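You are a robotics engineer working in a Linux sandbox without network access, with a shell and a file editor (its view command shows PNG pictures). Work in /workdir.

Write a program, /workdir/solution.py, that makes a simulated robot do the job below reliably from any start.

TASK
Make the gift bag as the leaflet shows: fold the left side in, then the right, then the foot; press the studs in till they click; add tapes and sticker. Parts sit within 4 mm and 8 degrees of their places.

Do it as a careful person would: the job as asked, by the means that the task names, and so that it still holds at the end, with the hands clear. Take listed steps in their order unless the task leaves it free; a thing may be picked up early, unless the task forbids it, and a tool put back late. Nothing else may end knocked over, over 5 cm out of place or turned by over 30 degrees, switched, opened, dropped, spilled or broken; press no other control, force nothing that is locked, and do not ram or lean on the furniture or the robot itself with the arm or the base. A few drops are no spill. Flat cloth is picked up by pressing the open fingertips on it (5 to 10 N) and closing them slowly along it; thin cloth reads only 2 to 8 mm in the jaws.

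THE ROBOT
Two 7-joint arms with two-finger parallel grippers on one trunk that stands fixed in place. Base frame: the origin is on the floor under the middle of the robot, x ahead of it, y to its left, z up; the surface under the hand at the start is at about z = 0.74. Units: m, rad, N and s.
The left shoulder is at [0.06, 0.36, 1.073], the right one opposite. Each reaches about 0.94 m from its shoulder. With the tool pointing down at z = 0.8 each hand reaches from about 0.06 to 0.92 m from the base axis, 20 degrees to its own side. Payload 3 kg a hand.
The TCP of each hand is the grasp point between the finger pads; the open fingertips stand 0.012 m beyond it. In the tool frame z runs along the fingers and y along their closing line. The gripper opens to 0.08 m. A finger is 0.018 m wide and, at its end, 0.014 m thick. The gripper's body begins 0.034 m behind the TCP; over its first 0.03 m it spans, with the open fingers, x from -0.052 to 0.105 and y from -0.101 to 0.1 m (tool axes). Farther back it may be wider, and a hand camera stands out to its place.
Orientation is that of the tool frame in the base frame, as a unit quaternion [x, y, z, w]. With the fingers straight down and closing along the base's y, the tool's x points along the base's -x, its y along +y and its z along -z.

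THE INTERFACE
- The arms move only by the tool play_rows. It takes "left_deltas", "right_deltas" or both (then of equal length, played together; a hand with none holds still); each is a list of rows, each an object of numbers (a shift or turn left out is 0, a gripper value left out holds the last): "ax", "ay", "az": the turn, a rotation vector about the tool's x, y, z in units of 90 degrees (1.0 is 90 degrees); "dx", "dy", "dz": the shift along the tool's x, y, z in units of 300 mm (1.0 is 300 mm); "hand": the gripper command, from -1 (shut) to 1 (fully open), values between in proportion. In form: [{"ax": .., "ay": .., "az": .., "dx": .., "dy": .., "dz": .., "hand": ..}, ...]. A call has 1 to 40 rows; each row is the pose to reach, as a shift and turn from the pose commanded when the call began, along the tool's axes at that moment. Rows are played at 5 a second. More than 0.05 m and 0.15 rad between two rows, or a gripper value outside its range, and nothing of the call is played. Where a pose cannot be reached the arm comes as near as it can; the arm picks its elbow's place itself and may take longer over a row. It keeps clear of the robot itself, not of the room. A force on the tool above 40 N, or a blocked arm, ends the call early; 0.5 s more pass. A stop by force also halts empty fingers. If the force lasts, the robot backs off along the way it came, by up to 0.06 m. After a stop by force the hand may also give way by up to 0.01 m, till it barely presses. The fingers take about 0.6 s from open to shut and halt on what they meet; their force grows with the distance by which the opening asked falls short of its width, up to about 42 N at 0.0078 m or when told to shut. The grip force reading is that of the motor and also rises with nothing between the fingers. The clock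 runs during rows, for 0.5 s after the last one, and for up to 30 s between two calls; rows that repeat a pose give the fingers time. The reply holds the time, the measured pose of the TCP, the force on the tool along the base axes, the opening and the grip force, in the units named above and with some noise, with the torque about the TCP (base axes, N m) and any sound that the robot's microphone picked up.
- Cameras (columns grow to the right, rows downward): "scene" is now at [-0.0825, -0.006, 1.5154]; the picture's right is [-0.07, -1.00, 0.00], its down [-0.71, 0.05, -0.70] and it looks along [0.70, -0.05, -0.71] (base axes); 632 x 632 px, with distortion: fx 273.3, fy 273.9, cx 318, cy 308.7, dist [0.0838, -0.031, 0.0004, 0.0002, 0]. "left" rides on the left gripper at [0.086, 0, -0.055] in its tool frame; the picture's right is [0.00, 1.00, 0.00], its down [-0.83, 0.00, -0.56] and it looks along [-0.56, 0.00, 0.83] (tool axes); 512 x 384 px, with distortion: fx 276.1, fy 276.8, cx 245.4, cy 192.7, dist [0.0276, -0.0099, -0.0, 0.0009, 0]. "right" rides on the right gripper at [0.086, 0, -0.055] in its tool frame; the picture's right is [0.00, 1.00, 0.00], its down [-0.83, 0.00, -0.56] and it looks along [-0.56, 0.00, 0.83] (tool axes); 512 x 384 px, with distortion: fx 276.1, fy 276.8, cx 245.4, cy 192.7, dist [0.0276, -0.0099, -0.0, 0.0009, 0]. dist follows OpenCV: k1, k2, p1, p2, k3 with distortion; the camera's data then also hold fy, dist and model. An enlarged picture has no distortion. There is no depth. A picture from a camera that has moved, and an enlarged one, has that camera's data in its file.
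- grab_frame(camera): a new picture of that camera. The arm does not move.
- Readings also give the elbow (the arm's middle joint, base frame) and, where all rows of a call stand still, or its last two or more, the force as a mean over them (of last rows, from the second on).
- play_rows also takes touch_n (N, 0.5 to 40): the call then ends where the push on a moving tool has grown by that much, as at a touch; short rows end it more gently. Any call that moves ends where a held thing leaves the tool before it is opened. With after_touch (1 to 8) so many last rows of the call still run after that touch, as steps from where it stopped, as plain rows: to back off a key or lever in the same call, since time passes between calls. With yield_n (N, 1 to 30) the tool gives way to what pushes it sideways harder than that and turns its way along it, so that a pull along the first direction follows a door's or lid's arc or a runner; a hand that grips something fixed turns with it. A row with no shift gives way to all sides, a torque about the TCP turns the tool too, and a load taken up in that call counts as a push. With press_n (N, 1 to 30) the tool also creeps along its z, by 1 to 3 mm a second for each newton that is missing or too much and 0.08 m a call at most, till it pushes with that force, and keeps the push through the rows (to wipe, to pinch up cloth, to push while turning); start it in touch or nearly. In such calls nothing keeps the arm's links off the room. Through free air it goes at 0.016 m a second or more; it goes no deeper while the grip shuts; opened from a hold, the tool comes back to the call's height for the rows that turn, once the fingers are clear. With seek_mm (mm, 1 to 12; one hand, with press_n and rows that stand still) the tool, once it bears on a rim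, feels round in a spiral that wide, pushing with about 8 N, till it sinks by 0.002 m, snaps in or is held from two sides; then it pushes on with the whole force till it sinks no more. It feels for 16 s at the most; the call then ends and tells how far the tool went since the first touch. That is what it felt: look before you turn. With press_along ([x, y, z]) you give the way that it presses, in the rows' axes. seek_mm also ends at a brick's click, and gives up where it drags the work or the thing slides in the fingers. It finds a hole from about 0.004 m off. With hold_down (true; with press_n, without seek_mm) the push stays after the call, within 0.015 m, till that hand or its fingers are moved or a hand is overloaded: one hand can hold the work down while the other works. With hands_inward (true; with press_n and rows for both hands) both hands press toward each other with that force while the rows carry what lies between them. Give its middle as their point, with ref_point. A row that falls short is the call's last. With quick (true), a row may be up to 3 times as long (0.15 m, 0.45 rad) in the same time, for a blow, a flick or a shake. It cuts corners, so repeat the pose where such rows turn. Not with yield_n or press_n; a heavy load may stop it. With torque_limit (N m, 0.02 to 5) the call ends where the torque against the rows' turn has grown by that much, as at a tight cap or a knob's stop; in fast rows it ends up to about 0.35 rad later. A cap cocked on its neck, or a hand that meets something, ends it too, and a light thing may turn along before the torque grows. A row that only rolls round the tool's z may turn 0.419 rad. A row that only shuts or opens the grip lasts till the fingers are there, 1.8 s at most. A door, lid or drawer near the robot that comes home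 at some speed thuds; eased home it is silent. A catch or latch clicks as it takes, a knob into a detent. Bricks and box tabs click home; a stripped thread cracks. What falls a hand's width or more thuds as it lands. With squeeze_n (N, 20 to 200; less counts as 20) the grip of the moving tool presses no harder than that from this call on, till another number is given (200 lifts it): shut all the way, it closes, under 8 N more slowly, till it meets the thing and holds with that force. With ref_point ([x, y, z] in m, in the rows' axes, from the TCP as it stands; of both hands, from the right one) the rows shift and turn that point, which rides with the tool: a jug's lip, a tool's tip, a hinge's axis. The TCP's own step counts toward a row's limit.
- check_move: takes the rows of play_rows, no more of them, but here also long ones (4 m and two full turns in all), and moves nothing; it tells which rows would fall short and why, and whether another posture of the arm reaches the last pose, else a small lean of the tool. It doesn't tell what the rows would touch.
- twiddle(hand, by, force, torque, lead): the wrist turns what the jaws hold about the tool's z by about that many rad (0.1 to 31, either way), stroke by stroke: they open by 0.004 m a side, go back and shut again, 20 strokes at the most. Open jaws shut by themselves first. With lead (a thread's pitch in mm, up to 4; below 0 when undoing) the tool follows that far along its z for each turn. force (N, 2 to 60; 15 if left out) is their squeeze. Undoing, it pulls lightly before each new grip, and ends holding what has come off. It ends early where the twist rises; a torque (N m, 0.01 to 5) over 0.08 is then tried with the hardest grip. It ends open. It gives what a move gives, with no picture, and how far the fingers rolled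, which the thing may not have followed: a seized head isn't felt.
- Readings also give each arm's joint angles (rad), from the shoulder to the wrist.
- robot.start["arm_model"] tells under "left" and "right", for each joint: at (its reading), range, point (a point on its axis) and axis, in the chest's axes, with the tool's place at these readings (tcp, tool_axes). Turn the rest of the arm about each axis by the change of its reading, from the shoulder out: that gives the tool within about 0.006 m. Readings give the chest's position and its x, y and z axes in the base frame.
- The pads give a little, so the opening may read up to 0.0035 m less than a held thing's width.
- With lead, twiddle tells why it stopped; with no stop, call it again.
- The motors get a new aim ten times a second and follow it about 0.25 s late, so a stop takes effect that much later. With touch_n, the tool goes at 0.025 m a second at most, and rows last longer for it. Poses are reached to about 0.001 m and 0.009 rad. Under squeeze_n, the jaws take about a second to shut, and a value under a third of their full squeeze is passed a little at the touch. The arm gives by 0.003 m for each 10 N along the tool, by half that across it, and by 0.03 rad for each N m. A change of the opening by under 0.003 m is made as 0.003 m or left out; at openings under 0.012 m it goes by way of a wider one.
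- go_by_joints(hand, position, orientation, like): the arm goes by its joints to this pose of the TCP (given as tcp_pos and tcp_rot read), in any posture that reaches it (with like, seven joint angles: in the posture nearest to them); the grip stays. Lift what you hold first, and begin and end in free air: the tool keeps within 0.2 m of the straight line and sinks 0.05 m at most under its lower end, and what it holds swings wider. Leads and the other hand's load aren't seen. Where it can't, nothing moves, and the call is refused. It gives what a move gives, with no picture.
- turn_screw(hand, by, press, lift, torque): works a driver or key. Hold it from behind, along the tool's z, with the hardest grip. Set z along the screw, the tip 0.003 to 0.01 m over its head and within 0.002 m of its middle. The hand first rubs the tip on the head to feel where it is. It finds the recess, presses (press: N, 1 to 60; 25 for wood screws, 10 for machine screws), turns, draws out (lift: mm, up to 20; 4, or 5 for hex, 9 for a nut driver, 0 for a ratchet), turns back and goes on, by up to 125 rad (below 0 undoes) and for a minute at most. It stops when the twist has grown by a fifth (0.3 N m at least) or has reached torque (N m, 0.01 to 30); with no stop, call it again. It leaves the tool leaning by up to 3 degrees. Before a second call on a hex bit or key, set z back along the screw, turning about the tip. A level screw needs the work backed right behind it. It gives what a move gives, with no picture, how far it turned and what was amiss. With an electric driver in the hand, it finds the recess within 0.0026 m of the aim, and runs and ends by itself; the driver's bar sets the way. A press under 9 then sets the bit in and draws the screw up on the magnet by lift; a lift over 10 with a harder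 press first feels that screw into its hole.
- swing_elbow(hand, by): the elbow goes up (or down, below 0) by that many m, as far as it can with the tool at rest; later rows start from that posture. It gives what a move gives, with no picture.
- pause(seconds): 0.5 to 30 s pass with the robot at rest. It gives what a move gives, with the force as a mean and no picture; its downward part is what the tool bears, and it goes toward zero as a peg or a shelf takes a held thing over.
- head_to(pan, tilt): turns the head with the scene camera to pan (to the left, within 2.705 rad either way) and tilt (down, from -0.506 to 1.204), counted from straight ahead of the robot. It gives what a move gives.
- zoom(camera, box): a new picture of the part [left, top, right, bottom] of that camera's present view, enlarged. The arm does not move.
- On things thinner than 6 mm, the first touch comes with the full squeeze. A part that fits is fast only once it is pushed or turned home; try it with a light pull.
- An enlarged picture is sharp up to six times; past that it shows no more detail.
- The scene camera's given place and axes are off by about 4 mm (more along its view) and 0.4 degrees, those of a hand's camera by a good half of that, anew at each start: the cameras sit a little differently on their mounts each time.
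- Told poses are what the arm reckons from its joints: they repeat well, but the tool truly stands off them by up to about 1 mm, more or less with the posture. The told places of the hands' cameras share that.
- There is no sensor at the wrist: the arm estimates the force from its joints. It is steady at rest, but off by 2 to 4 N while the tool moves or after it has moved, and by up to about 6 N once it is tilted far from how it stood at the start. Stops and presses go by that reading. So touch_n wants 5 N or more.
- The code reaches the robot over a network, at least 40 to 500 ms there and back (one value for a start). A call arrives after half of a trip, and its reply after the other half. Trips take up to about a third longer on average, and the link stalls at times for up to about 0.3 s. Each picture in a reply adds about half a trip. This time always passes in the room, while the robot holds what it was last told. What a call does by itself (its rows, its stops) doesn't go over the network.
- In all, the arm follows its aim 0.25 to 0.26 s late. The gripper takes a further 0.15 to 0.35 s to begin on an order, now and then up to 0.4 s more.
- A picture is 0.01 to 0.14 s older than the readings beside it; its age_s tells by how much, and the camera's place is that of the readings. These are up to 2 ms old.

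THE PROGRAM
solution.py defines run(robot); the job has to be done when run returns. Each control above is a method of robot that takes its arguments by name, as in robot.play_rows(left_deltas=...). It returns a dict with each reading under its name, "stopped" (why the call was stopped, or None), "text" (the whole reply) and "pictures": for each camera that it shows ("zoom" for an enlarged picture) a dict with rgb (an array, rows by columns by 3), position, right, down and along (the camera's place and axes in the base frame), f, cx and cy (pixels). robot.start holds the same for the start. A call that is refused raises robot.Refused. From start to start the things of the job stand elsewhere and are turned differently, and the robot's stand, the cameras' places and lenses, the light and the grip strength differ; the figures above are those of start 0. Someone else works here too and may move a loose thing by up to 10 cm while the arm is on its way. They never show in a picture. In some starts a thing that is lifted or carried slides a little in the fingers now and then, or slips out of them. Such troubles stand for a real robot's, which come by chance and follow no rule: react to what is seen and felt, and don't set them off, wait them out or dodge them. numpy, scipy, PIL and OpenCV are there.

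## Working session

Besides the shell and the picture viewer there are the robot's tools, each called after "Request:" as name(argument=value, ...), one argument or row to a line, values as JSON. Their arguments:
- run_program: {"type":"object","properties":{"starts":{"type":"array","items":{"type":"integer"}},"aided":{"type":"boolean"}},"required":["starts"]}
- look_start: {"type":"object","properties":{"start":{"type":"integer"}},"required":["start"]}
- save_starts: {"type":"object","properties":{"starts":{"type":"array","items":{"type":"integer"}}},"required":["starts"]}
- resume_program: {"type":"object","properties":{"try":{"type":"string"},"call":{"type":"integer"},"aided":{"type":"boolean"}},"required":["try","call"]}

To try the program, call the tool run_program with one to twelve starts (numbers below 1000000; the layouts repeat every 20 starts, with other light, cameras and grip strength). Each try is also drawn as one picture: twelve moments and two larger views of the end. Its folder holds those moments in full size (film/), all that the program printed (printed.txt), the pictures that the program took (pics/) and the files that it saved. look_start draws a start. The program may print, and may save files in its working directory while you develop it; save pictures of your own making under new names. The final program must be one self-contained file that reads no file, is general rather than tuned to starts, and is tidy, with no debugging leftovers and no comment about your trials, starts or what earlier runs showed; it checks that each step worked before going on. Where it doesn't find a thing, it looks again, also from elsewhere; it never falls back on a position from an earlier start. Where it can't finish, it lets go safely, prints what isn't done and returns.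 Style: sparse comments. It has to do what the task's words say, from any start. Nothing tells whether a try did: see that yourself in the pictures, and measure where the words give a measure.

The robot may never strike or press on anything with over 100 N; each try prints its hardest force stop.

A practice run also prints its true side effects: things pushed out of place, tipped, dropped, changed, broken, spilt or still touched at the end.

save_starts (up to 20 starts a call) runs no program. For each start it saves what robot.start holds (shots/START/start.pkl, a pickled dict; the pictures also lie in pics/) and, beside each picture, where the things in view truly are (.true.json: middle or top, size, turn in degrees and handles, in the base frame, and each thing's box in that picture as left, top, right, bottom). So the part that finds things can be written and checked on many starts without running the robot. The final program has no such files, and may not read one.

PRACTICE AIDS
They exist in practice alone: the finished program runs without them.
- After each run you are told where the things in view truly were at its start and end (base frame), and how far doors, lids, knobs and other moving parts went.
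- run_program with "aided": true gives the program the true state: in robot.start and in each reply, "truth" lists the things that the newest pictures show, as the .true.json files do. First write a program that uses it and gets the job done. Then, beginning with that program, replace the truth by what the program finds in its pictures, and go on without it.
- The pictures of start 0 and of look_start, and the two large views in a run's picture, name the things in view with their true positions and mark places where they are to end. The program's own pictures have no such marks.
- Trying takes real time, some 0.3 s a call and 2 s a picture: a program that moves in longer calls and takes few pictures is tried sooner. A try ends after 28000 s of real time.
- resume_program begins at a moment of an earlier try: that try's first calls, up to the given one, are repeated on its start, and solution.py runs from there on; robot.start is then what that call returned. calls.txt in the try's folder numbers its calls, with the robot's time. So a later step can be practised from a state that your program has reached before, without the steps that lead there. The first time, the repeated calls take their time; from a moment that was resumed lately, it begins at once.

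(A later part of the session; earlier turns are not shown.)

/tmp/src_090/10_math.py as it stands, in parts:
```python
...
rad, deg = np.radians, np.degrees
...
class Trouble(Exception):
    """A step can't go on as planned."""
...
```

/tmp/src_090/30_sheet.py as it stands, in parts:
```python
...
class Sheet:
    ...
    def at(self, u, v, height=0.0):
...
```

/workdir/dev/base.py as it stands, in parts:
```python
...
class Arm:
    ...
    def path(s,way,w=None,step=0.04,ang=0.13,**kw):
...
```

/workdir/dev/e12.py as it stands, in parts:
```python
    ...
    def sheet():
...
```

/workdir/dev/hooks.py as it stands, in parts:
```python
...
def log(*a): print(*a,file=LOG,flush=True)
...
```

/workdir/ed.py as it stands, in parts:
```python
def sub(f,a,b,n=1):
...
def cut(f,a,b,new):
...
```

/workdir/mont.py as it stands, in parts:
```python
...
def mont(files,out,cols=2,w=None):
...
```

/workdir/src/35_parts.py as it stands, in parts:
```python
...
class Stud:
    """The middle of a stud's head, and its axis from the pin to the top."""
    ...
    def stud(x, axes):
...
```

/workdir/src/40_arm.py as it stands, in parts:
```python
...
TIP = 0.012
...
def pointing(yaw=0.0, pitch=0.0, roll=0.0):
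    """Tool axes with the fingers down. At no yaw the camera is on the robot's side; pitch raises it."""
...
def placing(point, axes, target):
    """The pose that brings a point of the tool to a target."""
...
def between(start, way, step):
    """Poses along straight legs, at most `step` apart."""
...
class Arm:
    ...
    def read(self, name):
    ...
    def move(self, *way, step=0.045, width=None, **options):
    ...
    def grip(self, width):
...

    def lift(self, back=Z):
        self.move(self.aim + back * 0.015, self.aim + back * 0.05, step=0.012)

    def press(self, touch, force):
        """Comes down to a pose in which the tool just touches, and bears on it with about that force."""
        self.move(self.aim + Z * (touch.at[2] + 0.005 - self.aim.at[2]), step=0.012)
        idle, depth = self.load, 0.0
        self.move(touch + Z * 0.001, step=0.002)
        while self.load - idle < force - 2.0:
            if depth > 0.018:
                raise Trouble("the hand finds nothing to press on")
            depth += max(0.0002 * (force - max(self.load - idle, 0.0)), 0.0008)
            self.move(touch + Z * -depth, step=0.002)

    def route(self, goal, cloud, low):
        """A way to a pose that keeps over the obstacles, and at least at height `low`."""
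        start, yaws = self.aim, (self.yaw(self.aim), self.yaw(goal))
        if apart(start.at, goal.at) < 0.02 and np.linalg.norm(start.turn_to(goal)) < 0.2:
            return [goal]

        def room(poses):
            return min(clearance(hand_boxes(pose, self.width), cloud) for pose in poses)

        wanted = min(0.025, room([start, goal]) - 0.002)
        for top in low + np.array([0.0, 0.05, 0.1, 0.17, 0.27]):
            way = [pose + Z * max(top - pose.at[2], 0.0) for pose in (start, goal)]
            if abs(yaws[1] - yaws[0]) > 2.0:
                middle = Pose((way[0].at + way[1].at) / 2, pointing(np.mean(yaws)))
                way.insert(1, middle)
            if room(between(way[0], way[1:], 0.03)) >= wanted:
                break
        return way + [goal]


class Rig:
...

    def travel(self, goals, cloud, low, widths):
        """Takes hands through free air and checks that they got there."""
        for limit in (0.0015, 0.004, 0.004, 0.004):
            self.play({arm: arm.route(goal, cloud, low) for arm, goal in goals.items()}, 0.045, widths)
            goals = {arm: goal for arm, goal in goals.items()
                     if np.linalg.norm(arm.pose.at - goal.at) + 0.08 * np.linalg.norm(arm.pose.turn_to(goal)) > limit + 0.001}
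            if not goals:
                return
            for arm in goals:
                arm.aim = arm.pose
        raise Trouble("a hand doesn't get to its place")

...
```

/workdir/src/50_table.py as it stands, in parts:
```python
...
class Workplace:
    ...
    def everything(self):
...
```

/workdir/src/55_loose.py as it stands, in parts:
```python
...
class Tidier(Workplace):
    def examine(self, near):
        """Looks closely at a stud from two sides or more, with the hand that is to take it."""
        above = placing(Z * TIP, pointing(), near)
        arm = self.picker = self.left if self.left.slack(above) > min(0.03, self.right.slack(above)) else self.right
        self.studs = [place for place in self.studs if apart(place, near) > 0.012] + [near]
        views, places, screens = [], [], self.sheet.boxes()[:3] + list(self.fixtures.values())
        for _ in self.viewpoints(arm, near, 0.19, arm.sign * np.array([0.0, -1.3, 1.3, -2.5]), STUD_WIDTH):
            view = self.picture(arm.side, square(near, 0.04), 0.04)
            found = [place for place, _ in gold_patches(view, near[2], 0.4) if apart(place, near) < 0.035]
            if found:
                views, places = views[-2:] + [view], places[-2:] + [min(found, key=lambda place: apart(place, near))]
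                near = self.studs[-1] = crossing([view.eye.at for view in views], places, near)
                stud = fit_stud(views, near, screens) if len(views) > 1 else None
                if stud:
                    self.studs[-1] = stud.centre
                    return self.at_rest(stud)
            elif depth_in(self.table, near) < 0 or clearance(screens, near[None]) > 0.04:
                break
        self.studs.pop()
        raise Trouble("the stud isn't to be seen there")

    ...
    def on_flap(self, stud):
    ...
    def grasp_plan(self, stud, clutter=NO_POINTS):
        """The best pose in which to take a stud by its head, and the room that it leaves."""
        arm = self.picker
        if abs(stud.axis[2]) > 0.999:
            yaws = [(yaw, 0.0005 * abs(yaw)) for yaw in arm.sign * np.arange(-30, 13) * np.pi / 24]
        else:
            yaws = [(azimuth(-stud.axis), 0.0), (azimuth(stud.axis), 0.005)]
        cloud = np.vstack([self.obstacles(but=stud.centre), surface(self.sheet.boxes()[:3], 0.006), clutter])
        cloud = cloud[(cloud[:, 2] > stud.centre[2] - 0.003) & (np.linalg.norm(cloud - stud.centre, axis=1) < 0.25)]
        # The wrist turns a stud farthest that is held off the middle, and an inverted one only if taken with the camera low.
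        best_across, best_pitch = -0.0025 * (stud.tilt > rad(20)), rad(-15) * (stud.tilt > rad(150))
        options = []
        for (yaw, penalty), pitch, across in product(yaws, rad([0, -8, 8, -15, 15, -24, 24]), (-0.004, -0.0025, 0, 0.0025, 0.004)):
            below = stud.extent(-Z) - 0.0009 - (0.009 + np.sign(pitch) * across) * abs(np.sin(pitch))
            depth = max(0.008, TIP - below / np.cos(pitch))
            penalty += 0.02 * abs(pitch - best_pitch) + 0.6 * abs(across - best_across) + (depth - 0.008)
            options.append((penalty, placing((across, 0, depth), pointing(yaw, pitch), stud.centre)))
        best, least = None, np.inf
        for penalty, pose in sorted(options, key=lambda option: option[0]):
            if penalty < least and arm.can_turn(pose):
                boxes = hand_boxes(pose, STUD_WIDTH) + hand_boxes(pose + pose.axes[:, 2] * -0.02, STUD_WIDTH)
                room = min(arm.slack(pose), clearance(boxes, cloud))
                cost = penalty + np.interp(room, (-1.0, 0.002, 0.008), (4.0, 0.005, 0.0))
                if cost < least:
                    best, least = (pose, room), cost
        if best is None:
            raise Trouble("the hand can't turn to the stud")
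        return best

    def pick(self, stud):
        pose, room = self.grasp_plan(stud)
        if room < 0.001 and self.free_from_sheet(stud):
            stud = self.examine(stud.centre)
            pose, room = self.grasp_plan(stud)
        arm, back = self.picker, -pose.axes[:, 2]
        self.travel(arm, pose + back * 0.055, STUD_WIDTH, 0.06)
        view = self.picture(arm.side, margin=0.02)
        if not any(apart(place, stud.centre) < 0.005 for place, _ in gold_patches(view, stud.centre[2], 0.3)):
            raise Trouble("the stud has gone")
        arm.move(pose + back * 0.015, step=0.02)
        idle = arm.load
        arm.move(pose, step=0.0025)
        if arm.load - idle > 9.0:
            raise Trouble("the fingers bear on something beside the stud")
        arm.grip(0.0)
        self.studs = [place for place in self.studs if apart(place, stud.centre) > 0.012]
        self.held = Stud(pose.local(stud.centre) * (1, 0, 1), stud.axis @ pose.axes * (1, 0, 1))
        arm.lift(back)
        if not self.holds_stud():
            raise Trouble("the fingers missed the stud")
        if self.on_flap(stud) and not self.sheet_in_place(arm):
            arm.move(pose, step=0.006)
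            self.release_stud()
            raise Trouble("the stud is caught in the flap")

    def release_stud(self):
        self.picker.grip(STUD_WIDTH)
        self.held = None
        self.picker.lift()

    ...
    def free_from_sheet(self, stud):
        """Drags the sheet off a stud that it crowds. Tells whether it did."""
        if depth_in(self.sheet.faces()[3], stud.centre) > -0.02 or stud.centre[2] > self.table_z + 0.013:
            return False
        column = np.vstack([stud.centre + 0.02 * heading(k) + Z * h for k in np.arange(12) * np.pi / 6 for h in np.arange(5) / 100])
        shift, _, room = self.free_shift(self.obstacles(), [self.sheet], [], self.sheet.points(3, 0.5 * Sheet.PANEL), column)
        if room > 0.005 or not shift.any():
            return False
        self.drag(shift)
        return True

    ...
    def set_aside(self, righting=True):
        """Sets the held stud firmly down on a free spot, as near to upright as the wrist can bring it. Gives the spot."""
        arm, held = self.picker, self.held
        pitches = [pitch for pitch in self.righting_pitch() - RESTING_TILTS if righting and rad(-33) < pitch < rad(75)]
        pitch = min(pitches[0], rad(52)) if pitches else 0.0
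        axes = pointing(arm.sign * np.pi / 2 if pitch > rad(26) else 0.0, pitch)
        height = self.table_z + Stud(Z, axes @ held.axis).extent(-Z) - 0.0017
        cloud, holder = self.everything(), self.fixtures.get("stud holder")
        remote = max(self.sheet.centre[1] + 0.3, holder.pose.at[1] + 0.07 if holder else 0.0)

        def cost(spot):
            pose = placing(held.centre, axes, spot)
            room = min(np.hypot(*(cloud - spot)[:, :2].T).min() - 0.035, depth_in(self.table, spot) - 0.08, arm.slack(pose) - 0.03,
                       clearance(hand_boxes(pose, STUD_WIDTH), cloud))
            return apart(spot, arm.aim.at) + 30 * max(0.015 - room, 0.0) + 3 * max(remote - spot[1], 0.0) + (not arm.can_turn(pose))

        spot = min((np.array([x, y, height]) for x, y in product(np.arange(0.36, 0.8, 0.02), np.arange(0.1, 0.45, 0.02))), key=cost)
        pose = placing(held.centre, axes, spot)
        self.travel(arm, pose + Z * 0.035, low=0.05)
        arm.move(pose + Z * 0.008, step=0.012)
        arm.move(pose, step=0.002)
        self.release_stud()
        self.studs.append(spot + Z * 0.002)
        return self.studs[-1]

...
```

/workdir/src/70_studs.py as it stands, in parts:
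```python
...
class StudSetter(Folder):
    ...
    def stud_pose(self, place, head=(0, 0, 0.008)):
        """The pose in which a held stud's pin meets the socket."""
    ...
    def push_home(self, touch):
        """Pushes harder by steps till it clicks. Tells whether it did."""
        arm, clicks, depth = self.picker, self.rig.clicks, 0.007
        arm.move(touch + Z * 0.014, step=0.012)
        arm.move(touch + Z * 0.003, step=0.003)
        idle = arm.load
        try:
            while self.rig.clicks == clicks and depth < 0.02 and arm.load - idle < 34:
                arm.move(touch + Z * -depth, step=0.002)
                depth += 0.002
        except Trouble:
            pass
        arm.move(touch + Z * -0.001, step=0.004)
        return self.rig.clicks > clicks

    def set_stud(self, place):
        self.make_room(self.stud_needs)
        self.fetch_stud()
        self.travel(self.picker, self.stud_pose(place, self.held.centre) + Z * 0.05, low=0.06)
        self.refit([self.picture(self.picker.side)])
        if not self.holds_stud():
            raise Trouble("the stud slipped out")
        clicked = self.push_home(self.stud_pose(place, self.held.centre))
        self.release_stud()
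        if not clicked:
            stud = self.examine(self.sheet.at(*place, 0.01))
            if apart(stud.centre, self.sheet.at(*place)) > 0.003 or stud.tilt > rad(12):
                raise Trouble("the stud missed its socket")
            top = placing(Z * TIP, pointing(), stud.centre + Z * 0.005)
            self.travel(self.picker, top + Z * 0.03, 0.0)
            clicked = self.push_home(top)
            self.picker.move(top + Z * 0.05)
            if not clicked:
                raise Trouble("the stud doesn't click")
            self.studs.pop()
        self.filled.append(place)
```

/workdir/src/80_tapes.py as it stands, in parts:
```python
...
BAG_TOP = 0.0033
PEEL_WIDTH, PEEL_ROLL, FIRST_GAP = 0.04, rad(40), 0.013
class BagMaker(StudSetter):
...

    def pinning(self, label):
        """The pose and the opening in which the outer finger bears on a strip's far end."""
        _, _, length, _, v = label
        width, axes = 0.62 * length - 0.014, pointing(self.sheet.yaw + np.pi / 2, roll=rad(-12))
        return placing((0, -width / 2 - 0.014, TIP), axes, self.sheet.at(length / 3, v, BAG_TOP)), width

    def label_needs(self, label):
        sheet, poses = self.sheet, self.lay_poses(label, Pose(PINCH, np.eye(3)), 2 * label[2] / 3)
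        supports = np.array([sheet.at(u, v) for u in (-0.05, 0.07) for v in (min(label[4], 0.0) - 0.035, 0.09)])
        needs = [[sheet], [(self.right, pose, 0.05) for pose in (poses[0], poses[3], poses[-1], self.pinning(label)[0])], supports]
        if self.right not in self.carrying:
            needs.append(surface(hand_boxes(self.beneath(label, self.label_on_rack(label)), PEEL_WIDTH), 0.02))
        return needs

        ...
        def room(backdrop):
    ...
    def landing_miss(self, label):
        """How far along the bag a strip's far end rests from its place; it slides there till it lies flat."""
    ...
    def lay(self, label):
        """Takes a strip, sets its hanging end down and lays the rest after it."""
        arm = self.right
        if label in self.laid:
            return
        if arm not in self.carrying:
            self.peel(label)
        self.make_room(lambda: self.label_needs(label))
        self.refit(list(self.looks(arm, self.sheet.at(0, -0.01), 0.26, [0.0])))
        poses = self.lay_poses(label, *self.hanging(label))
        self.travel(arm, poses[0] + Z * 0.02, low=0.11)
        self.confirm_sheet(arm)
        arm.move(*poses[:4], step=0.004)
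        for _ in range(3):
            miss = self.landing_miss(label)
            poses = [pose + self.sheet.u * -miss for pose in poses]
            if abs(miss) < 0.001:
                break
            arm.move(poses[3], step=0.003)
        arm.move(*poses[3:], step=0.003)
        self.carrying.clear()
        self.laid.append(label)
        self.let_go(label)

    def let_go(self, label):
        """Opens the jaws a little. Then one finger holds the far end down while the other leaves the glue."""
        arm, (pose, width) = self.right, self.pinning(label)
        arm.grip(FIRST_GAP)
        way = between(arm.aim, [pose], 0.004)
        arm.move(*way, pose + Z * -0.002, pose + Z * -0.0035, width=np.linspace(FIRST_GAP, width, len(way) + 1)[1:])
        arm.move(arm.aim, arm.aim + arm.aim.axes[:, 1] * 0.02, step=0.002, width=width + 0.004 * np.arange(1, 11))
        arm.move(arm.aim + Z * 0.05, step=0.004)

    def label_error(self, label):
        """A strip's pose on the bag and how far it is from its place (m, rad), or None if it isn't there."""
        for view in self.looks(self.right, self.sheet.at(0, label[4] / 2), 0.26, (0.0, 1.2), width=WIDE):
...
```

Request:
run_program(
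  starts=[4,24,44,11,17],
  aided=true,
)

```text
start 4: the program ran to its end; ended at 490 s after 370 calls; force stops 0; side effects: press stud does not stay where it was left; press stud does not stay where it was left; picture: runs/110_start4/film.png
truly, at the start (base frame, m): printed sheet middle [0.562, 0.043, 0.74], turned -88.0 degrees; white tape strip middle [0.464, -0.299, 0.785], turned -120.0 degrees; white tape strip middle [0.516, -0.329, 0.785], turned -120.0 degrees; purple sticker middle [0.573, -0.36, 0.786], turned -120.0 degrees; gold press stud middle [0.484, 0.315, 0.747], turned 121.0 degrees; gold press stud middle [0.643, 0.352, 0.747], turned 152.0 degrees; gold press stud middle [0.661, 0.234, 0.747], turned -44.0 degrees; printed sheet right flap middle [0.569, -0.081, 0.756], turned to 19.7 degrees (shut 180.0, open 0.0); leaflet middle [0.826, -0.002, 0.873], turned -90.0 degrees; printed sheet left flap middle [0.559, 0.166, 0.756], turned to 19.7 degrees (shut 180.0, open 0.0); stud holder middle [0.568, 0.29, 0.748], turned -90.0 degrees; tape strip holder middle [0.51, -0.349, 0.762], turned -120.0 degrees; printed sheet foot flap middle [0.435, 0.037, 0.751], turned to 32.0 degrees (shut 180.0, open 0.0)
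truly, at the end (base frame, m): printed sheet middle [0.562, 0.043, 0.74], turned -88.0 degrees; white tape strip middle [0.464, -0.299, 0.785], turned -120.0 degrees; white tape strip middle [0.516, -0.329, 0.785], turned -120.0 degrees; purple sticker middle [0.573, -0.36, 0.786], turned -120.0 degrees; tape strip holder middle [0.51, -0.349, 0.762], turned -120.0 degrees; stud holder middle [0.568, 0.29, 0.748], turned -90.0 degrees
truly, parts that move: printed sheet right flap turns from 180 (shut) to 0 (open) degrees: 19.7 at the start, 19.7 to 19.7 on the way, 19.7 at the end; printed sheet left flap turns from 180 (shut) to 0 (open) degrees: 19.7 at the start, 19.7 to 19.7 on the way, 19.7 at the end; printed sheet foot flap turns from 180 (shut) to 0 (open) degrees: 32 at the start, 32 to 32 on the way, 32 at the end
h1.0 t0>0@1 | h2.0 t0>0@0 | h3.0 t0>0@0 | h1.0 t0>0@0 | h2.0 t0>0@1 | h3.0 t0>0@1 | h4.5 t0>0@1 | h2.0 t0>0@1 | h3.0 t0>1@4SUNK | h4.5 t0>0@0 | h6.0 t0>180@19 | h3.0 t165>180@47 | h4.5 t165>180@46 | h6.0 t165>92@31 | h4.5 t92>92@60 | h6.0 t92>92@4 | h9.0 t92>1@21SUNK | h6.0 t0>1@7SUNK

start 24: the program ran to its end; ended at 249 s after 151 calls; force stops 0; side effects: press stud does not stay where it was left; picture: runs/110_start24/film.png
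truly, at the start (base frame, m): printed sheet middle [0.562, 0.043, 0.74], turned -88.0 degrees; white tape strip middle [0.464, -0.299, 0.785], turned -120.0 degrees; white tape strip middle [0.516, -0.329, 0.785], turned -120.0 degrees; purple sticker middle [0.573, -0.36, 0.786], turned -120.0 degrees; gold press stud middle [0.484, 0.315, 0.747], turned 121.0 degrees; gold press stud middle [0.643, 0.352, 0.747], turned 152.0 degrees; gold press stud middle [0.661, 0.234, 0.747], turned -44.0 degrees; stud holder middle [0.568, 0.29, 0.748], turned -90.0 degrees; printed sheet left flap middle [0.559, 0.166, 0.756], turned to 19.7 degrees (shut 180.0, open 0.0); tape strip holder middle [0.51, -0.349, 0.762], turned -120.0 degrees; printed sheet right flap middle [0.569, -0.081, 0.756], turned to 19.7 degrees (shut 180.0, open 0.0); printed sheet foot flap middle [0.435, 0.037, 0.751], turned to 32.0 degrees (shut 180.0, open 0.0); leaflet middle [0.826, -0.002, 0.873], turned -90.0 degrees
truly, at the end (base frame, m): printed sheet middle [0.562, 0.043, 0.74], turned -88.0 degrees; white tape strip middle [0.464, -0.299, 0.785], turned -120.0 degrees; white tape strip middle [0.516, -0.329, 0.785], turned -120.0 degrees; purple sticker middle [0.573, -0.36, 0.786], turned -120.0 degrees; tape strip holder middle [0.51, -0.349, 0.762], turned -120.0 degrees; stud holder middle [0.568, 0.29, 0.748], turned -90.0 degrees
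truly, parts that move: printed sheet left flap turns from 180 (shut) to 0 (open) degrees: 19.7 at the start, 19.7 to 19.7 on the way, 19.7 at the end; printed sheet right flap turns from 180 (shut) to 0 (open) degrees: 19.7 at the start, 19.7 to 19.7 on the way, 19.7 at the end; printed sheet foot flap turns from 180 (shut) to 0 (open) degrees: 32 at the start, 32 to 32 on the way, 32 at the end
h1.0 t0>0@0 | h2.0 t0>1@6SUNK | h3.0 t0>1@75SUNK | h1.0 t8>1@123SUNK | the move stopped (stopped | h3.0 t0>1@21SUNK | h4.5 t165>1@49SUNK

start 44: the program ran to its end; ended at 320 s after 196 calls; force stops 0; side effects: press stud does not stay where it was left; picture: runs/110_start44/film.png
truly, at the start (base frame, m): printed sheet middle [0.562, 0.043, 0.74], turned -88.0 degrees; white tape strip middle [0.464, -0.299, 0.785], turned -120.0 degrees; white tape strip middle [0.516, -0.329, 0.785], turned -120.0 degrees; purple sticker middle [0.573, -0.36, 0.786], turned -120.0 degrees; gold press stud middle [0.484, 0.315, 0.747], turned 121.0 degrees; gold press stud middle [0.643, 0.352, 0.747], turned 152.0 degrees; gold press stud middle [0.661, 0.234, 0.747], turned -44.0 degrees; printed sheet right flap middle [0.569, -0.081, 0.756], turned to 19.7 degrees (shut 180.0, open 0.0); tape strip holder middle [0.51, -0.349, 0.762], turned -120.0 degrees; stud holder middle [0.568, 0.29, 0.748], turned -90.0 degrees; printed sheet left flap middle [0.559, 0.166, 0.756], turned to 19.7 degrees (shut 180.0, open 0.0); printed sheet foot flap middle [0.435, 0.038, 0.751], turned to 32.0 degrees (shut 180.0, open 0.0); leaflet middle [0.826, -0.001, 0.873], turned -90.0 degrees
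truly, at the end (base frame, m): printed sheet middle [0.562, 0.043, 0.74], turned -88.0 degrees; white tape strip middle [0.464, -0.299, 0.785], turned -120.0 degrees; white tape strip middle [0.516, -0.329, 0.785], turned -120.0 degrees; purple sticker middle [0.573, -0.36, 0.786], turned -120.0 degrees; tape strip holder middle [0.51, -0.349, 0.762], turned -120.0 degrees; stud holder middle [0.568, 0.29, 0.748], turned -90.0 degrees
truly, parts that move: printed sheet right flap turns from 180 (shut) to 0 (open) degrees: 19.7 at the start, 19.7 to 19.7 on the way, 19.7 at the end; printed sheet left flap turns from 180 (shut) to 0 (open) degrees: 19.7 at the start, 19.7 to 19.7 on the way, 19.7 at the end; printed sheet foot flap turns from 180 (shut) to 0 (open) degrees: 32 at the start, 32 to 32 on the way, 32 at the end
h1.0 t0>0@0 | h2.0 t0>0@1 | h3.0 t0>0@1 | h1.0 t0>0@1 | h2.0 t0>1@9SUNK | h3.0 t0>1@76SUNK | h4.5 t8>1@36SUNK | h2.0 t165>1@21SUNK | h3.0 t165>3@16SUNK

start 11: the program ran to its end; ended at 304 s after 225 calls; force stops 0; side effects: press stud does not stay where it was left; picture: runs/110_start11/film.png
truly, at the start (base frame, m): printed sheet middle [0.466, -0.095, 0.74], turned -102.0 degrees; white tape strip middle [0.346, -0.388, 0.785], turned -84.0 degrees; white tape strip middle [0.405, -0.382, 0.785], turned -84.0 degrees; purple sticker middle [0.47, -0.373, 0.786], turned -84.0 degrees; gold press stud middle [0.594, 0.294, 0.747], turned 116.0 degrees; gold press stud middle [0.583, 0.213, 0.747], turned 18.0 degrees; gold press stud middle [0.345, 0.103, 0.747], turned 116.0 degrees; stud holder middle [0.468, 0.24, 0.748], turned -90.0 degrees; leaflet middle [0.72, 0.022, 0.873], turned -90.0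 degrees; tape strip holder middle [0.412, -0.401, 0.762], turned -84.0 degrees; printed sheet right flap middle [0.442, -0.217, 0.756], turned to 19.5 degrees (shut 180.0, open 0.0); printed sheet left flap middle [0.492, 0.025, 0.756], turned to 19.5 degrees (shut 180.0, open 0.0)
truly, at the end (base frame, m): printed sheet middle [0.466, -0.095, 0.74], turned -102.0 degrees; white tape strip middle [0.346, -0.388, 0.785], turned -84.0 degrees; white tape strip middle [0.405, -0.382, 0.785], turned -84.0 degrees; purple sticker middle [0.47, -0.373, 0.786], turned -84.0 degrees; tape strip holder middle [0.412, -0.401, 0.762], turned -84.0 degrees; stud holder middle [0.468, 0.24, 0.748], turned -90.0 degrees; printed sheet right flap middle [0.442, -0.217, 0.756], turned to 19.5 degrees (shut 180.0, open 0.0)
truly, parts that move: printed sheet right flap turns from 180 (shut) to 0 (open) degrees: 19.5 at the start, 19.5 to 19.5 on the way, 19.5 at the end; printed sheet left flap turns from 180 (shut) to 0 (open) degrees: 19.5 at the start, 19.5 to 19.5 on the way, 19.5 at the end; printed sheet foot flap turns from 180 (shut) to 0 (open) degrees: 32 at the start, 32 to 32 on the way, 32 at the end
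h1.0 t0>0@0 | h2.0 t0>0@0 | h3.0 t0>0@1 | h1.0 t0>0@0 | h2.0 t0>1@9SUNK | h3.0 t0>0@0 | h4.5 t0>92@9 | h2.0 t92>92@49 | h3.0 t92>92@2 | h4.5 t92>1@9SUNK | the stud has gone

start 17: the program ran to its end; ended at 264 s after 161 calls; force stops 0; side effects: press stud does not stay where it was left; picture: runs/110_start17/film.png
truly, at the start (base frame, m): printed sheet middle [0.399, -0.142, 0.74], turned 76.0 degrees; white tape strip middle [0.467, -0.402, 0.785], turned -104.0 degrees; white tape strip middle [0.525, -0.416, 0.785], turned -104.0 degrees; purple sticker middle [0.589, -0.43, 0.786], turned -104.0 degrees; gold press stud middle [0.512, 0.173, 0.747], turned -85.0 degrees; gold press stud middle [0.426, 0.235, 0.747], turned 100.0 degrees; gold press stud middle [0.363, 0.269, 0.747], turned 2.0 degrees; leaflet middle [0.665, -0.028, 0.873], turned -88.0 degrees; printed sheet left flap middle [0.369, -0.262, 0.756], turned to 19.5 degrees (shut 180.0, open 0.0); tape strip holder middle [0.525, -0.437, 0.762], turned -104.0 degrees; stud holder middle [0.418, 0.19, 0.748], turned -90.0 degrees; printed sheet right flap middle [0.427, -0.021, 0.756], turned to 19.5 degrees (shut 180.0, open 0.0); printed sheet foot flap middle [0.524, -0.172, 0.751], turned to 32.0 degrees (shut 180.0, open 0.0)
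truly, at the end (base frame, m): printed sheet middle [0.399, -0.142, 0.74], turned 76.0 degrees; white tape strip middle [0.467, -0.402, 0.785], turned -104.0 degrees; white tape strip middle [0.525, -0.416, 0.785], turned -104.0 degrees; purple sticker middle [0.589, -0.43, 0.786], turned -104.0 degrees; tape strip holder middle [0.525, -0.437, 0.762], turned -104.0 degrees; printed sheet left flap middle [0.369, -0.262, 0.756], turned to 19.5 degrees (shut 180.0, open 0.0); box lid middle [0.58, 0.82, 0.897], turned -90.0 degrees
truly, parts that move: printed sheet left flap turns from 180 (shut) to 0 (open) degrees: 19.5 at the start, 19.5 to 19.5 on the way, 19.5 at the end; printed sheet right flap turns from 180 (shut) to 0 (open) degrees: 19.5 at the start, 19.5 to 19.5 on the way, 19.5 at the end; printed sheet foot flap turns from 180 (shut) to 0 (open) degrees: 32 at the start, 32 to 32 on the way, 32 at the end
h1.0 t0>0@1 | h2.0 t0>0@1 | h3.0 t0>0@1 | h1.0 t0>1@8SUNK | h2.0 t0>1@58SUNK | h3.0 t0>1@103SUNK | h4.5 t0>1@164SUNK
```

```bash
cd /workdir && python3 - <<'E'
import glob,re,collections
c=collections.Counter()
for d in sorted(glob.glob('/workdir/runs/*')):
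    n=int(d.split('/')[-1][:3])
    if n<82 or n>108: continue
    try: L=open(d+'/log.txt').read().splitlines()
    except: continue
    tilt=None
    for i,l in enumerate(L):
        m=re.search(r'examine at.*tilt (\d+) az',l)
        if m: tilt=int(m[1])
        m=re.search(r'set_aside.*pitch (-?\d+)',l)
        if m and i+1<len(L):
            nx=L[i+1]; k=re.search(r'examine.* tilt (\d+) az',nx)
            c[(tilt,m[1],k[1] if k else nx.split()[2])]+=1
for k in sorted(c,key=str): print(k,c[k])
E
grep -n -B6 -A3 "force" runs/108_start91/log.txt runs/108_start98/log.txt | sed -E 's/ +/ /g; s/runs.108_//; s/.log.txt//' | cut -c1-170;  grep -n -B3 -A4 "recover" runs/108_start99/log.txt | head -9 | sed -E 's/ +/ /g' | cut -c1-170
```

```text
(0, '-8', 'survey') 3
(0, '0', 'survey') 33
(0, '8', 'survey') 1
(18, '18', '>recover') 1
(180, '0', 'survey') 2
(180, '52', '92') 3
(180, '52', 'survey') 1
(33, '-0', '33') 1
(33, '33', '0') 8
(71, '52', 'survey') 1
(92, '0', 'survey') 2
(92, '44', '33') 1
(92, '52', '33') 7
(92, '52', '>recover') 1
start91-7- 22 43 free_shift [ 0. 30. 0.] cost 0.030 room 0.010
start91-8- 22 43 free_shift [ 0. 30. 0.] cost 0.030 room 0.010
start91-9- 22 43 free_shift [ 0. 30. 0.] cost 0.030 room 0.010
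start91-10- 22 43 >drag [ 0. 30. 0.]
start91-11- 24 52 refit S(0.465 -0.097 -101) err [-0.9 -2. -0.7] 0.5 ang [20. 20. 32.] true ['19.5', '19.5', '32.0']
start91-12- 29 60 press right want 15 load 15.5 depth 5.2 sunk -0.4
start91:13: ! 30 [] stopped in row 3 (right hand): the force on the tool passed its limit at 40 N (the readings are from after the stop); the commanded pose is now the me
start91-14- 30 62 >recover 
start91-15- 34 67 survey S(0.466 -0.077 -101) err [-0.5 -0.2 -0.8] 0.6 ang [20. 20. 32.] true ['', '19.4', ''] studs [[345, 101], [593, 293], [582, 212]] fix 3
start91-16- 36 67 survey S(0.466 -0.077 -101) err [-0.5 -0.2 -0.8] 0.6 ang [20. 20. 32.] true ['', '19.4', ''] studs [[345, 101], [593, 293], [582, 212]] fix 3
--
start98-37- 122 193 >attempt folding the foot
start98-38- 124 193 survey S(0.503 0.056 -90) err [ 1.7 -0.3 0.3] -0.4 ang [176. 175. 31.] true ['', '', ''] studs [[319, 221], [528, 302], [599, 318]] fix 3
start98-39- 124 193 >fold 2
start98-40- 124 193 free_shift [0. 0. 0.] cost 0.000 room 0.024
start98-41- 127 204 refit S(0.502 0.056 -90) err [1.2 0.3 0.3] -0.3 ang [173. 171. 27.] true ['175.1', '173.8', '32.0']
start98-42- 134 212 press right want 14 load 15.4 depth 6.0 sunk -0.4
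start98:43: ! 140 [] stopped in row 3 (left hand): the force on the tool passed its limit at 40 N (the readings are from after the stop); the commanded pose is now the me
start98-44- 140 222 >recover 
start98-45- 146 232 survey S(0.502 0.056 -91) err [-1.3 -0.4 0.4] -0.6 ang [172. 170. 142.] true ['', '', ''] studs [[319, 221], [529, 302], [600, 319]] fix 3
start98-46- 148 232 survey S(0.502 0.056 -91) err [-1.3 -0.4 0.4] -0.5 ang [172. 170. 150.] true ['', '', ''] studs [[319, 221], [529, 302], [600, 319]] fix 3
80- 252 412 free_shift [0. 0. 0.] cost 0.000 room 0.033
81- 256 418 examine at [579.6 259.7 748.8] tilt 0 az 0 err [-0.4 -0.3 -0.2] true tilt 0
82- 256 418 grasp_plan yaw 0 pitch 0 at [0. 0. 8.] room 0.0196
83: 262 427 >recover 
84- 265 431 survey S(0.484 -0.064 -88) err [ 1.5 -1.6 -0.3] -0.3 ang [180. 180. 164.] true ['', '', ''] studs [[634, 256], [645, 188]] fix 3
85- 265 431 free_shift [0. 0. 0.] cost 0.000 room 0.035
86- 269 440 examine at [648.7 192. 746.8] tilt 92 az 134 err [ 0.1 0.5 -0.1] true tilt 92
87- 269 440 grasp_plan yaw -46 pitch 0 at [-2.5 -0. 8. ] room 0.0262
--
```

```bash
cd /workdir && grep -h -E "^ST|landing|hanging" runs/108_start90/log.txt runs/108_start97/log.txt runs/096_start80/log.txt | sed -E 's/ +/ /g; s/\[ /[/g' | cut -c1-230; grep -n -E "^ST|hanging" runs/108_start90/log.txt | cut -c1-40; ls runs/108_start90/pics | grep png | tail -22 | tr '\n' ' '
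```

```text
 218 394 hanging x -0.1 p 2.5 skew 0.9 free 40
 223 405 landing_miss -0.6 b[-1 0] [11 0 24] 0/44 |
ST 0N b[0 0] [8 0 16] 0/14 | 0N b[-5 0] [8 0 17] 0/10 | 6N b[-8 0] [10 0 15] 0/7 | 6N b[-12 1] [-3 -2 3] 1/0 | up b[-12 0] [-3 -1 4] 1/0 |
 254 471 hanging x -0.6 p 2.8 skew 0.0 free 40
 259 482 landing_miss -0.9 b[-1 1] [11 -2 25] 0/45 |
ST 0N b[0 0] [10 0 18] 0/16 | 1N b[-4 0] [8 0 17] 0/12 | 6N b[-5 1] [11 0 15] 0/6 | 4N b[-9 2] [-13 2 20] 2/32 | up b[-9 2] [-36 10 52] 172/91 |
 235 397 hanging x 1.1 p 2.8 skew 0.9 free 40
 241 408 landing_miss 1.3 b[0 -1] [13 1 24] 0/43 |
 244 410 landing_miss -0.4 b[0 -1] [11 1 24] 0/43 |
ST 1N b[1 -1] [8 1 16] 0/12 | 1N b[-5 -1] [8 1 17] 1/8 | 6N b[-6 -2] [9 0 15] 0/7 | 9N b[-4 -2] [-1 1 3] 0/0 | up b[-5 -3] [-1 1 4] 0/0 |
 277 469 hanging x -0.2 p 4.3 skew -0.9 free 40
 282 479 landing_miss -2.0 b[0 -1] [10 1 25] 0/47 |
 285 480 landing_miss 0.2 b[0 -1] [12 0 25] 0/46 |
ST 0N b[1 -1] [8 1 18] 0/18 | 0N b[1 -1] [5 1 18] 0/22 | 5N b[3 0] [5 0 14] 1/9 | 4N b[4 0] [-1 -1 6] 1/0 | up b[3 0] [0 -1 4] 1/1 |
 316 538 hanging x 0.0 p 3.7 skew -0.0 free 35
 321 548 landing_miss -2.0 b[0 -1] [8 1 23] 0/47 |
 324 549 landing_miss -0.7 b[0 -1] [10 1 23] 0/47 |
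ST 0N b[1 -1] [7 1 16] 0/19 | 1N b[1 0] [4 0 16] 0/27 | 6N b[4 0] [5 1 4] 0/0 | 4N b[5 1] [5 1 4] 0/0 | up b[4 0] [5 1 4] 0/0 |
 242 446 hanging x 1.4 p 19.3 skew 0.9 free 40
 247 458 landing_miss 0.0 b[0 -1] [-1 1 33] -1/58 |
ST 1N b[0 -1] [-4 1 25] 0/9 | 1N b[0 -1] [-3 1 25] 0/46 | 2N b[2 0] [-6 -1 15] -3/9 | 2N b[3 -1] [-15 0 4] -3/7 | up b[2 -1] [-14 -1 4] -2/5 |
 293 556 hanging x 0.6 p 2.8 skew 0.0 free 40
 298 568 landing_miss 0.6 b[0 -1] [13 1 24] 0/44 |
ST 1N b[1 -1] [9 1 17] 0/13 | -0N b[-2 0] [7 1 16] 1/10 | 4N b[-6 -1] [9 2 16] 0/7 | 2N b[-10 -1] [-6 4 19] -1/30 | up b[-10 -1] [-31 12 51] 171/91 |
70: 218   394  hanging x -0.1 p 2.5 skew
72:ST 0N b[0 0] [ 8  0 16] 0/14 | 0N b[-
81: 254   471  hanging x -0.6 p 2.8 skew
83:ST 0N b[0 0] [10  0 18] 0/16 | 1N b[-
303_right.png 305_right.png 307_right.png 309_right.png 311_right.png 314_right.png 316_right.png 319_zoom.png 321_right.png 323_right.png 325_zoom.png 328_right.png 330_right.png 333_zoom.png 335_right.png 337_right.png 339_zoom.png 342_right.png 344_right.png 347_zoom.png 350_right.png 352_right.png 
```

```bash
cd /workdir && P=runs/108_start90/pics; ls $P | grep png | awk -F_ '$1>250 && $1<300' | tr '\n' ' '; python3 - <<'E'
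import cv2,glob,sys
sys.path.insert(0,'/workdir'); from mont import mont
P='/workdir/runs/108_start90/pics/'
fs=sorted(f for f in glob.glob(P+'*right.png'))
import re
n=lambda f:int(f.split('/')[-1][:3])
groups=[];cur=[]
for f in fs:
    if cur and n(f)-n(cur[-1])>2: groups.append(cur);cur=[]
    cur.append(f)
groups.append(cur)
g=[x[-5:] for x in groups if len(x)>=5]
print([[n(f) for f in x] for x in g])
ims=[cv2.imread(f)[170:350,130:380] for x in g[:2] for f in x]
mont(ims,'/tmp/a.png',5,380)
E
```

```text
252_right.png 255_zoom.png 258_right.png 261_zoom.png 262_right.png 264_right.png 266_right.png 268_right.png 270_right.png 272_right.png 274_right.png 280_zoom.png 282_right.png 291_right.png 294_zoom.png 298_right.png [[266, 268, 270, 272, 274], [303, 305, 307, 309, 311]]
```

View /tmp/a.png

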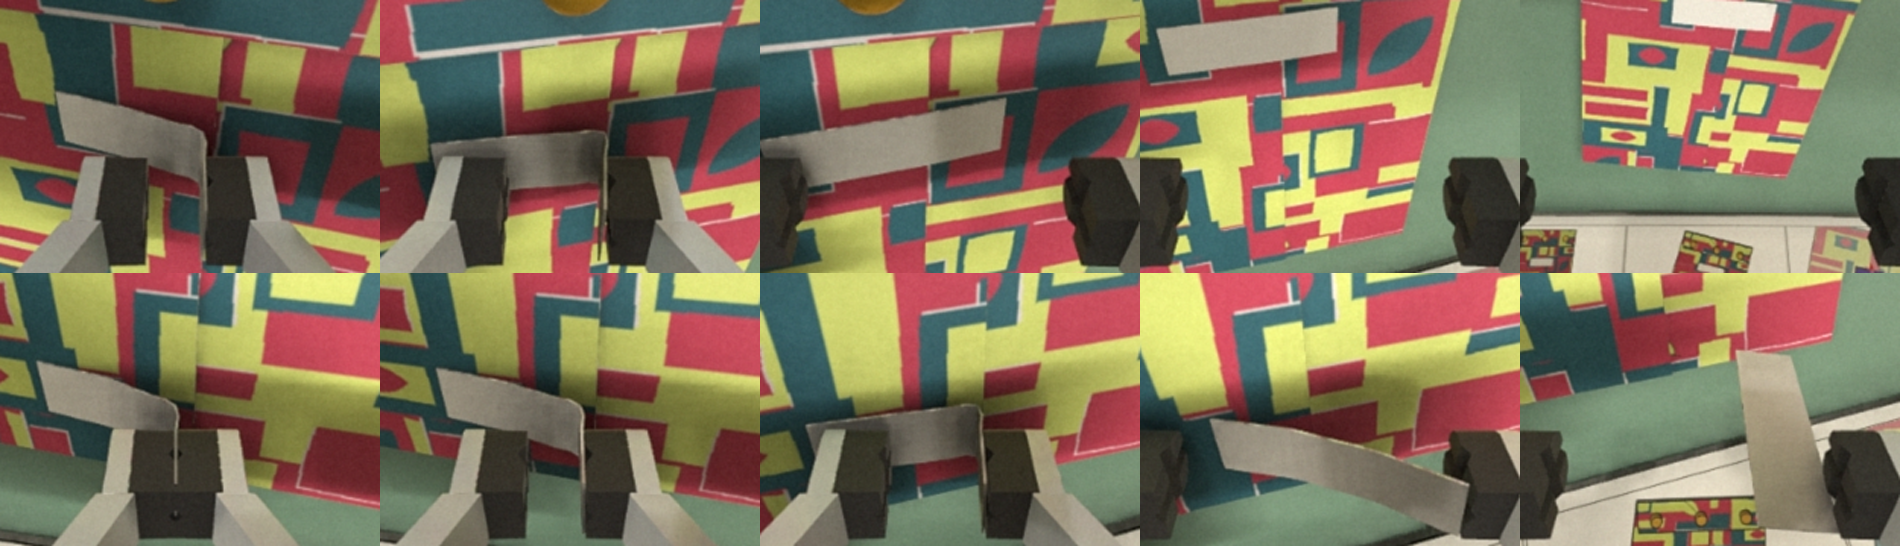

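```bash
cd /workdir && cat > rel.py <<'E'
# rel.py TRY: per release: p, then load, bag u shift, strip u, height, tilt at each stage; final v / turn
import sys,glob,re
for d in sorted(glob.glob('/workdir/runs/%s*'%sys.argv[1])):
    o=[];p=''
    for l in open(d+'/log.txt'):
        m=re.search(r'hanging x (\S+) p (\S+) .*free (\d+)',l)
        if m: p='p%.0f%s'%(float(m[2]),'' if int(m[3])>30 else '!')
        if l.startswith('ST'):
            S=re.findall(r'(-?\d+N|up) b\[\s*(-?\d+)\s+(-?\d+)\] \[\s*(-?\d+)\s+(-?\d+)\s+(-?\d+)\] (-?\d+)/(\d+)',l)
            if S: o.append(p+' '+' '.join('%s%d:%s%s'%(s[0]+' ' if s[0]!='up' and int(s[0][:-1])>2 else '',int(s[1])-int(S[0][1]),s[3],'_' if int(s[5])<8 else '') for s in S[1:-1])+' =%s,%s,%s'%(S[-1][3],S[-1][4],S[-1][6]))
    if o: print(d.split('start')[1],' | '.join(o))
E
python3 rel.py 09[4-9]; python3 rel.py 10[0-8]
```

```text
53 p2 -1:6 7N -1:7 7N 0:1_ =1,1,0 | p5 0:4 5N 0:4 6N 2:-1_ =-1,1,0 | p1 -5:7 6N -10:8 5N -10:-1_ =-1,1,0
64 p2 0:5 6N 0:5 5N 1:-1_ =-1,0,1 | p3 0:3 4N 0:4 6N 1:-1_ =-1,0,1 | p2 -6:5 4N -10:7 3N -9:-2_ =-2,0,0
65 p2 -1:3 8N 0:3 8N 2:-2_ =-2,-1,0 | p2 0:2 6N 1:2 8N 2:-2_ =-2,-1,0 | p4 0:1 6N 1:3 7N 0:-1_ =-1,0,0
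67 p2 0:4 8N 0:4 9N 1:-1_ =-1,0,0 | p2 -4:8 5N -8:10 5N -8:1_ =1,0,-2 | p3 0:3 9N 6:0 8N 7:-1_ =0,0,-1
69 p3 -6:8 8N -11:9 7N -11:0_ =-1,1,-1 | p2 0:5 9N 0:5 6N 1:-1_ =-1,-1,-1 | p2 0:3 10N 0:5 8N 2:-1_ =-2,0,-1
73 p2 -7:9 8N -15:11 6N -14:1_ =2,1,-1 | p2 3N 0:6 8N 0:6 6N 0:1_ =1,1,-1 | p3 3N 0:4 6N -1:5 5N 0:1_ =1,0,-1
75 p5 -7:8 4N -15:10 4N -14:0_ =1,-2,0 | p2 0:5 6N 0:4 4N 1:0_ =0,0,0 | p4 -5:6 8N -9:10 8N -7:0_ =0,-1,-1
76 p3 -6:8 4N -15:11 3N -13:0_ =-1,1,0 | p3 0:4 7N 0:5 6N 1:0_ =-1,-1,0 | p4 -5:7 7N -10:9 6N -8:1_ =1,-1,0
80 p19 0:-3 2:-6 3:-15_ =-14,-1,-2 | p3 -3:7 4N -7:9 -11:-6 =-31,12,171
81 p2 0:5 8N -1:6 7N -1:0_ =0,0,0 | p2 -3:6 4N -9:9 5N -10:1_ =1,-1,-4 | p3 0:3 7N 0:5 8N 2:0_ =0,0,-1
82 p2 -6:8 7N -15:11 6N -15:2_ =1,1,-1 | p2 0:5 7N 0:6 9N 2:0 =0,2,0 | p2 0:3 7N 1:3 4N 4:-1_ =-1,1,1
82 p1 0:4 7N 0:8 6N 2:1_ =1,1,0
80 p4 0:14 3N -1:13_ 2:13_ =18,11,-4 | p16! 0:29 3N 3:46_ 2:45_ =46,20,19
85 p2 -6:6 7N -7:9 9N -6:-1_ =-1,0,0 | p1 0:3 6N 0:7 5N 1:-1_ =-1,1,0 | p2 0:3 8N 4:5 8N 6:0_ =0,-1,0
86 p2 0:4 6N 1:8 8N 2:0_ =-1,-1,0 | p1 -6:7 8N -8:8 6N -6:-2_ =-2,0,0 | p4 1:4 8N 6:3 8N 7:0_ =-1,1,0
88 p2 -6:7 4N -8:9 4N -8:-2_ =-2,2,0 | p3 -6:8 4N -6:9 4N -3:0_ =0,1,0 | p2 0:5 3N 3:6 4N 5:2_ =2,1,0
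90 p2 -5:8 6N -8:10 6N -12:-3_ =-3,-1,1 | p3 -4:8 6N -5:11 4N -9:-13 =-36,10,172
91 p2 -6:8 8N -6:9 9N -5:-1_ =-2,-1,0 | p2 -1:5 6N 0:8 4N 2:0_ =0,-1,1 | p3 -5:7 8N -2:8 8N 0:0_ =0,-3,0
92 p3 -6:8 6N -7:10 4N -8:0_ =0,1,0 | p3 3N -3:7 5N -4:10 3N -9:0_ =0,0,0 | p3 0:3 5N 4:4 7N 6:0_ =-1,1,0
97 p3 -6:8 6N -7:9 9N -5:-1_ =-1,1,0 | p4 0:5 5N 2:5 4N 3:-1_ =0,-1,1 | p4 0:4 6N 3:5_ 4N 4:5_ =5,1,0
98 p2 -7:8 4N -6:9 6N -5:-1_ =0,2,0 | p2 -5:6 5N -5:7 4N -3:-3_ =-3,2,1 | p3 0:3 6N 6:3 4N 7:-1_ =-1,1,0
```

```bash
cd /workdir && cat > /tmp/e.py <<'E'
from ed import *
# release
cut('80_tapes.py','    def pinning(self, label):','    def label_needs','''    def pinning(self, label, slack=0.0):
        """The pose and the opening in which the outer finger bears on a strip's far end and the inner one keeps it taut."""
        _, _, length, _, v = label
        width, roll = 2 * length / 3 - 0.0205 + 1.5 * slack, rad(-14)
        spot = self.sheet.at((width + 0.014) * np.cos(roll) - length / 6 - 0.0055 - slack, v, BAG_TOP)
        return placing((0, -width / 2 - 0.014, TIP), pointing(self.sheet.yaw + np.pi / 2, roll=roll), spot), width

''')
cut('80_tapes.py','        arm, (pose, width) = self.right, self.pinning(label)','    def label_error','''        arm = self.right
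        arm.grip(FIRST_GAP)
        # The glued finger either draws the strip and the bag along, or bends the strip open.
        pose, width = self.pinning(label, np.clip(FIRST_GAP / 2 + self.landing_miss(label), 0.0, FIRST_GAP / 2))
        way = between(arm.aim, [pose], 0.004)
        arm.move(*way, *[pose + Z * -depth for depth in (0.002, 0.004, 0.0055)], width=np.linspace(FIRST_GAP, width, len(way) + 1)[1:])
        arm.move(arm.aim, arm.aim + arm.aim.axes[:, 1] * 0.02, step=0.002, width=width + 0.004 * np.arange(1, 11))
        arm.move(arm.aim + Z * 0.05, step=0.004)

''')
# press
sub('40_arm.py','0.0002 * (force','0.00014 * (force')
# low carry
sub('40_arm.py','''    def lift(self, back=Z):
        self.move(self.aim + back * 0.015, self.aim + back * 0.05, step=0.012)''','''    def lift(self, back=Z, distance=0.05):
        self.move(self.aim + back * 0.3 * distance, self.aim + back * distance, step=0.012)''')
sub('40_arm.py','''    def route(self, goal, cloud, low):
        """A way to a pose that keeps over the obstacles, and at least at height `low`."""''','''    def route(self, goal, cloud, low, margin):
        """A way to a pose that keeps a margin from the obstacles, and at least at height `low`."""''')
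sub('40_arm.py','''min(0.025, room([start, goal]) - 0.002)
        for top in low + np.array([0.0, 0.05, 0.1, 0.17, 0.27]):''','''min(margin, room([start, goal]) - 0.002)
        for top in low + margin * np.array([0, 1, 2, 3, 4, 6, 8, 11]):''')
sub('40_arm.py','between(way[0], way[1:], 0.03)','between(way[0], way[1:], margin)')
sub('40_arm.py','def travel(self, goals, cloud, low, widths):','def travel(self, goals, cloud, low, widths, margin=0.025):')
sub('40_arm.py','arm.route(goal, cloud, low) for arm, goal in goals.items()}, 0.045, widths)','arm.route(goal, cloud, low, margin) for arm, goal in goals.items()}, 1.8 * margin, widths)')
sub('55_loose.py','''    def release_stud(self):''','''    def carry(self, pose):
        """Takes the held stud to a pose, low over the table so that it can't fall far."""
        self.rig.travel({self.picker: pose}, self.everything(), self.table_z + 0.025, {}, 0.011)

    def release_stud(self):''')
sub('55_loose.py','        arm.lift(back)\n','        arm.lift(back, 0.05 if room < 0.005 or self.on_flap(stud) else 0.008)\n')
sub('55_loose.py','''        self.travel(arm, pose + Z * 0.035, low=0.05)
        arm.move(pose + Z * 0.008, step=0.012)
''','''        self.carry(pose + Z * 0.01)
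''')
sub('70_studs.py','self.travel(self.picker, self.stud_pose(place, self.held.centre) + Z * 0.05, low=0.06)','self.carry(self.stud_pose(place, self.held.centre) + Z * 0.018)')
sub('70_studs.py','''        arm.move(touch + Z * 0.014, step=0.012)
        arm.move(touch + Z * 0.003, step=0.003)''','''        arm.move(touch + Z * 0.014, touch + Z * 0.003, step=0.003)''')
sub('55_loose.py','''        # The wrist turns a stud farthest that is held off the middle, and an inverted one only if taken with the camera low.
        best_across, best_pitch = -0.0025 * (stud.tilt > rad(20)), rad(-15) * (stud.tilt > rad(150))''','''        # The wrist can turn a fallen stud farthest if it takes it off the middle and with the camera low.
        best_across, best_pitch = -0.0025 * (stud.tilt > rad(20)), rad(-15) * (stud.tilt > rad(60))''')
sub('55_loose.py','''        self.studs.pop()
        raise Trouble("the stud isn't to be seen there")''','''        self.free_from_sheet(Stud(near))
        raise Trouble("the stud isn't to be seen there")''')
sub('55_loose.py','''        """Drags the sheet off a stud that it crowds. Tells whether it did."""''','''        """Drags the sheet off a stud that it hides or crowds. Tells whether it did."""''')
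E
./py.sh /tmp/e.py && ./build.sh dev/hooks.py dev/stat.py
```

```text
1743 solution.py
```

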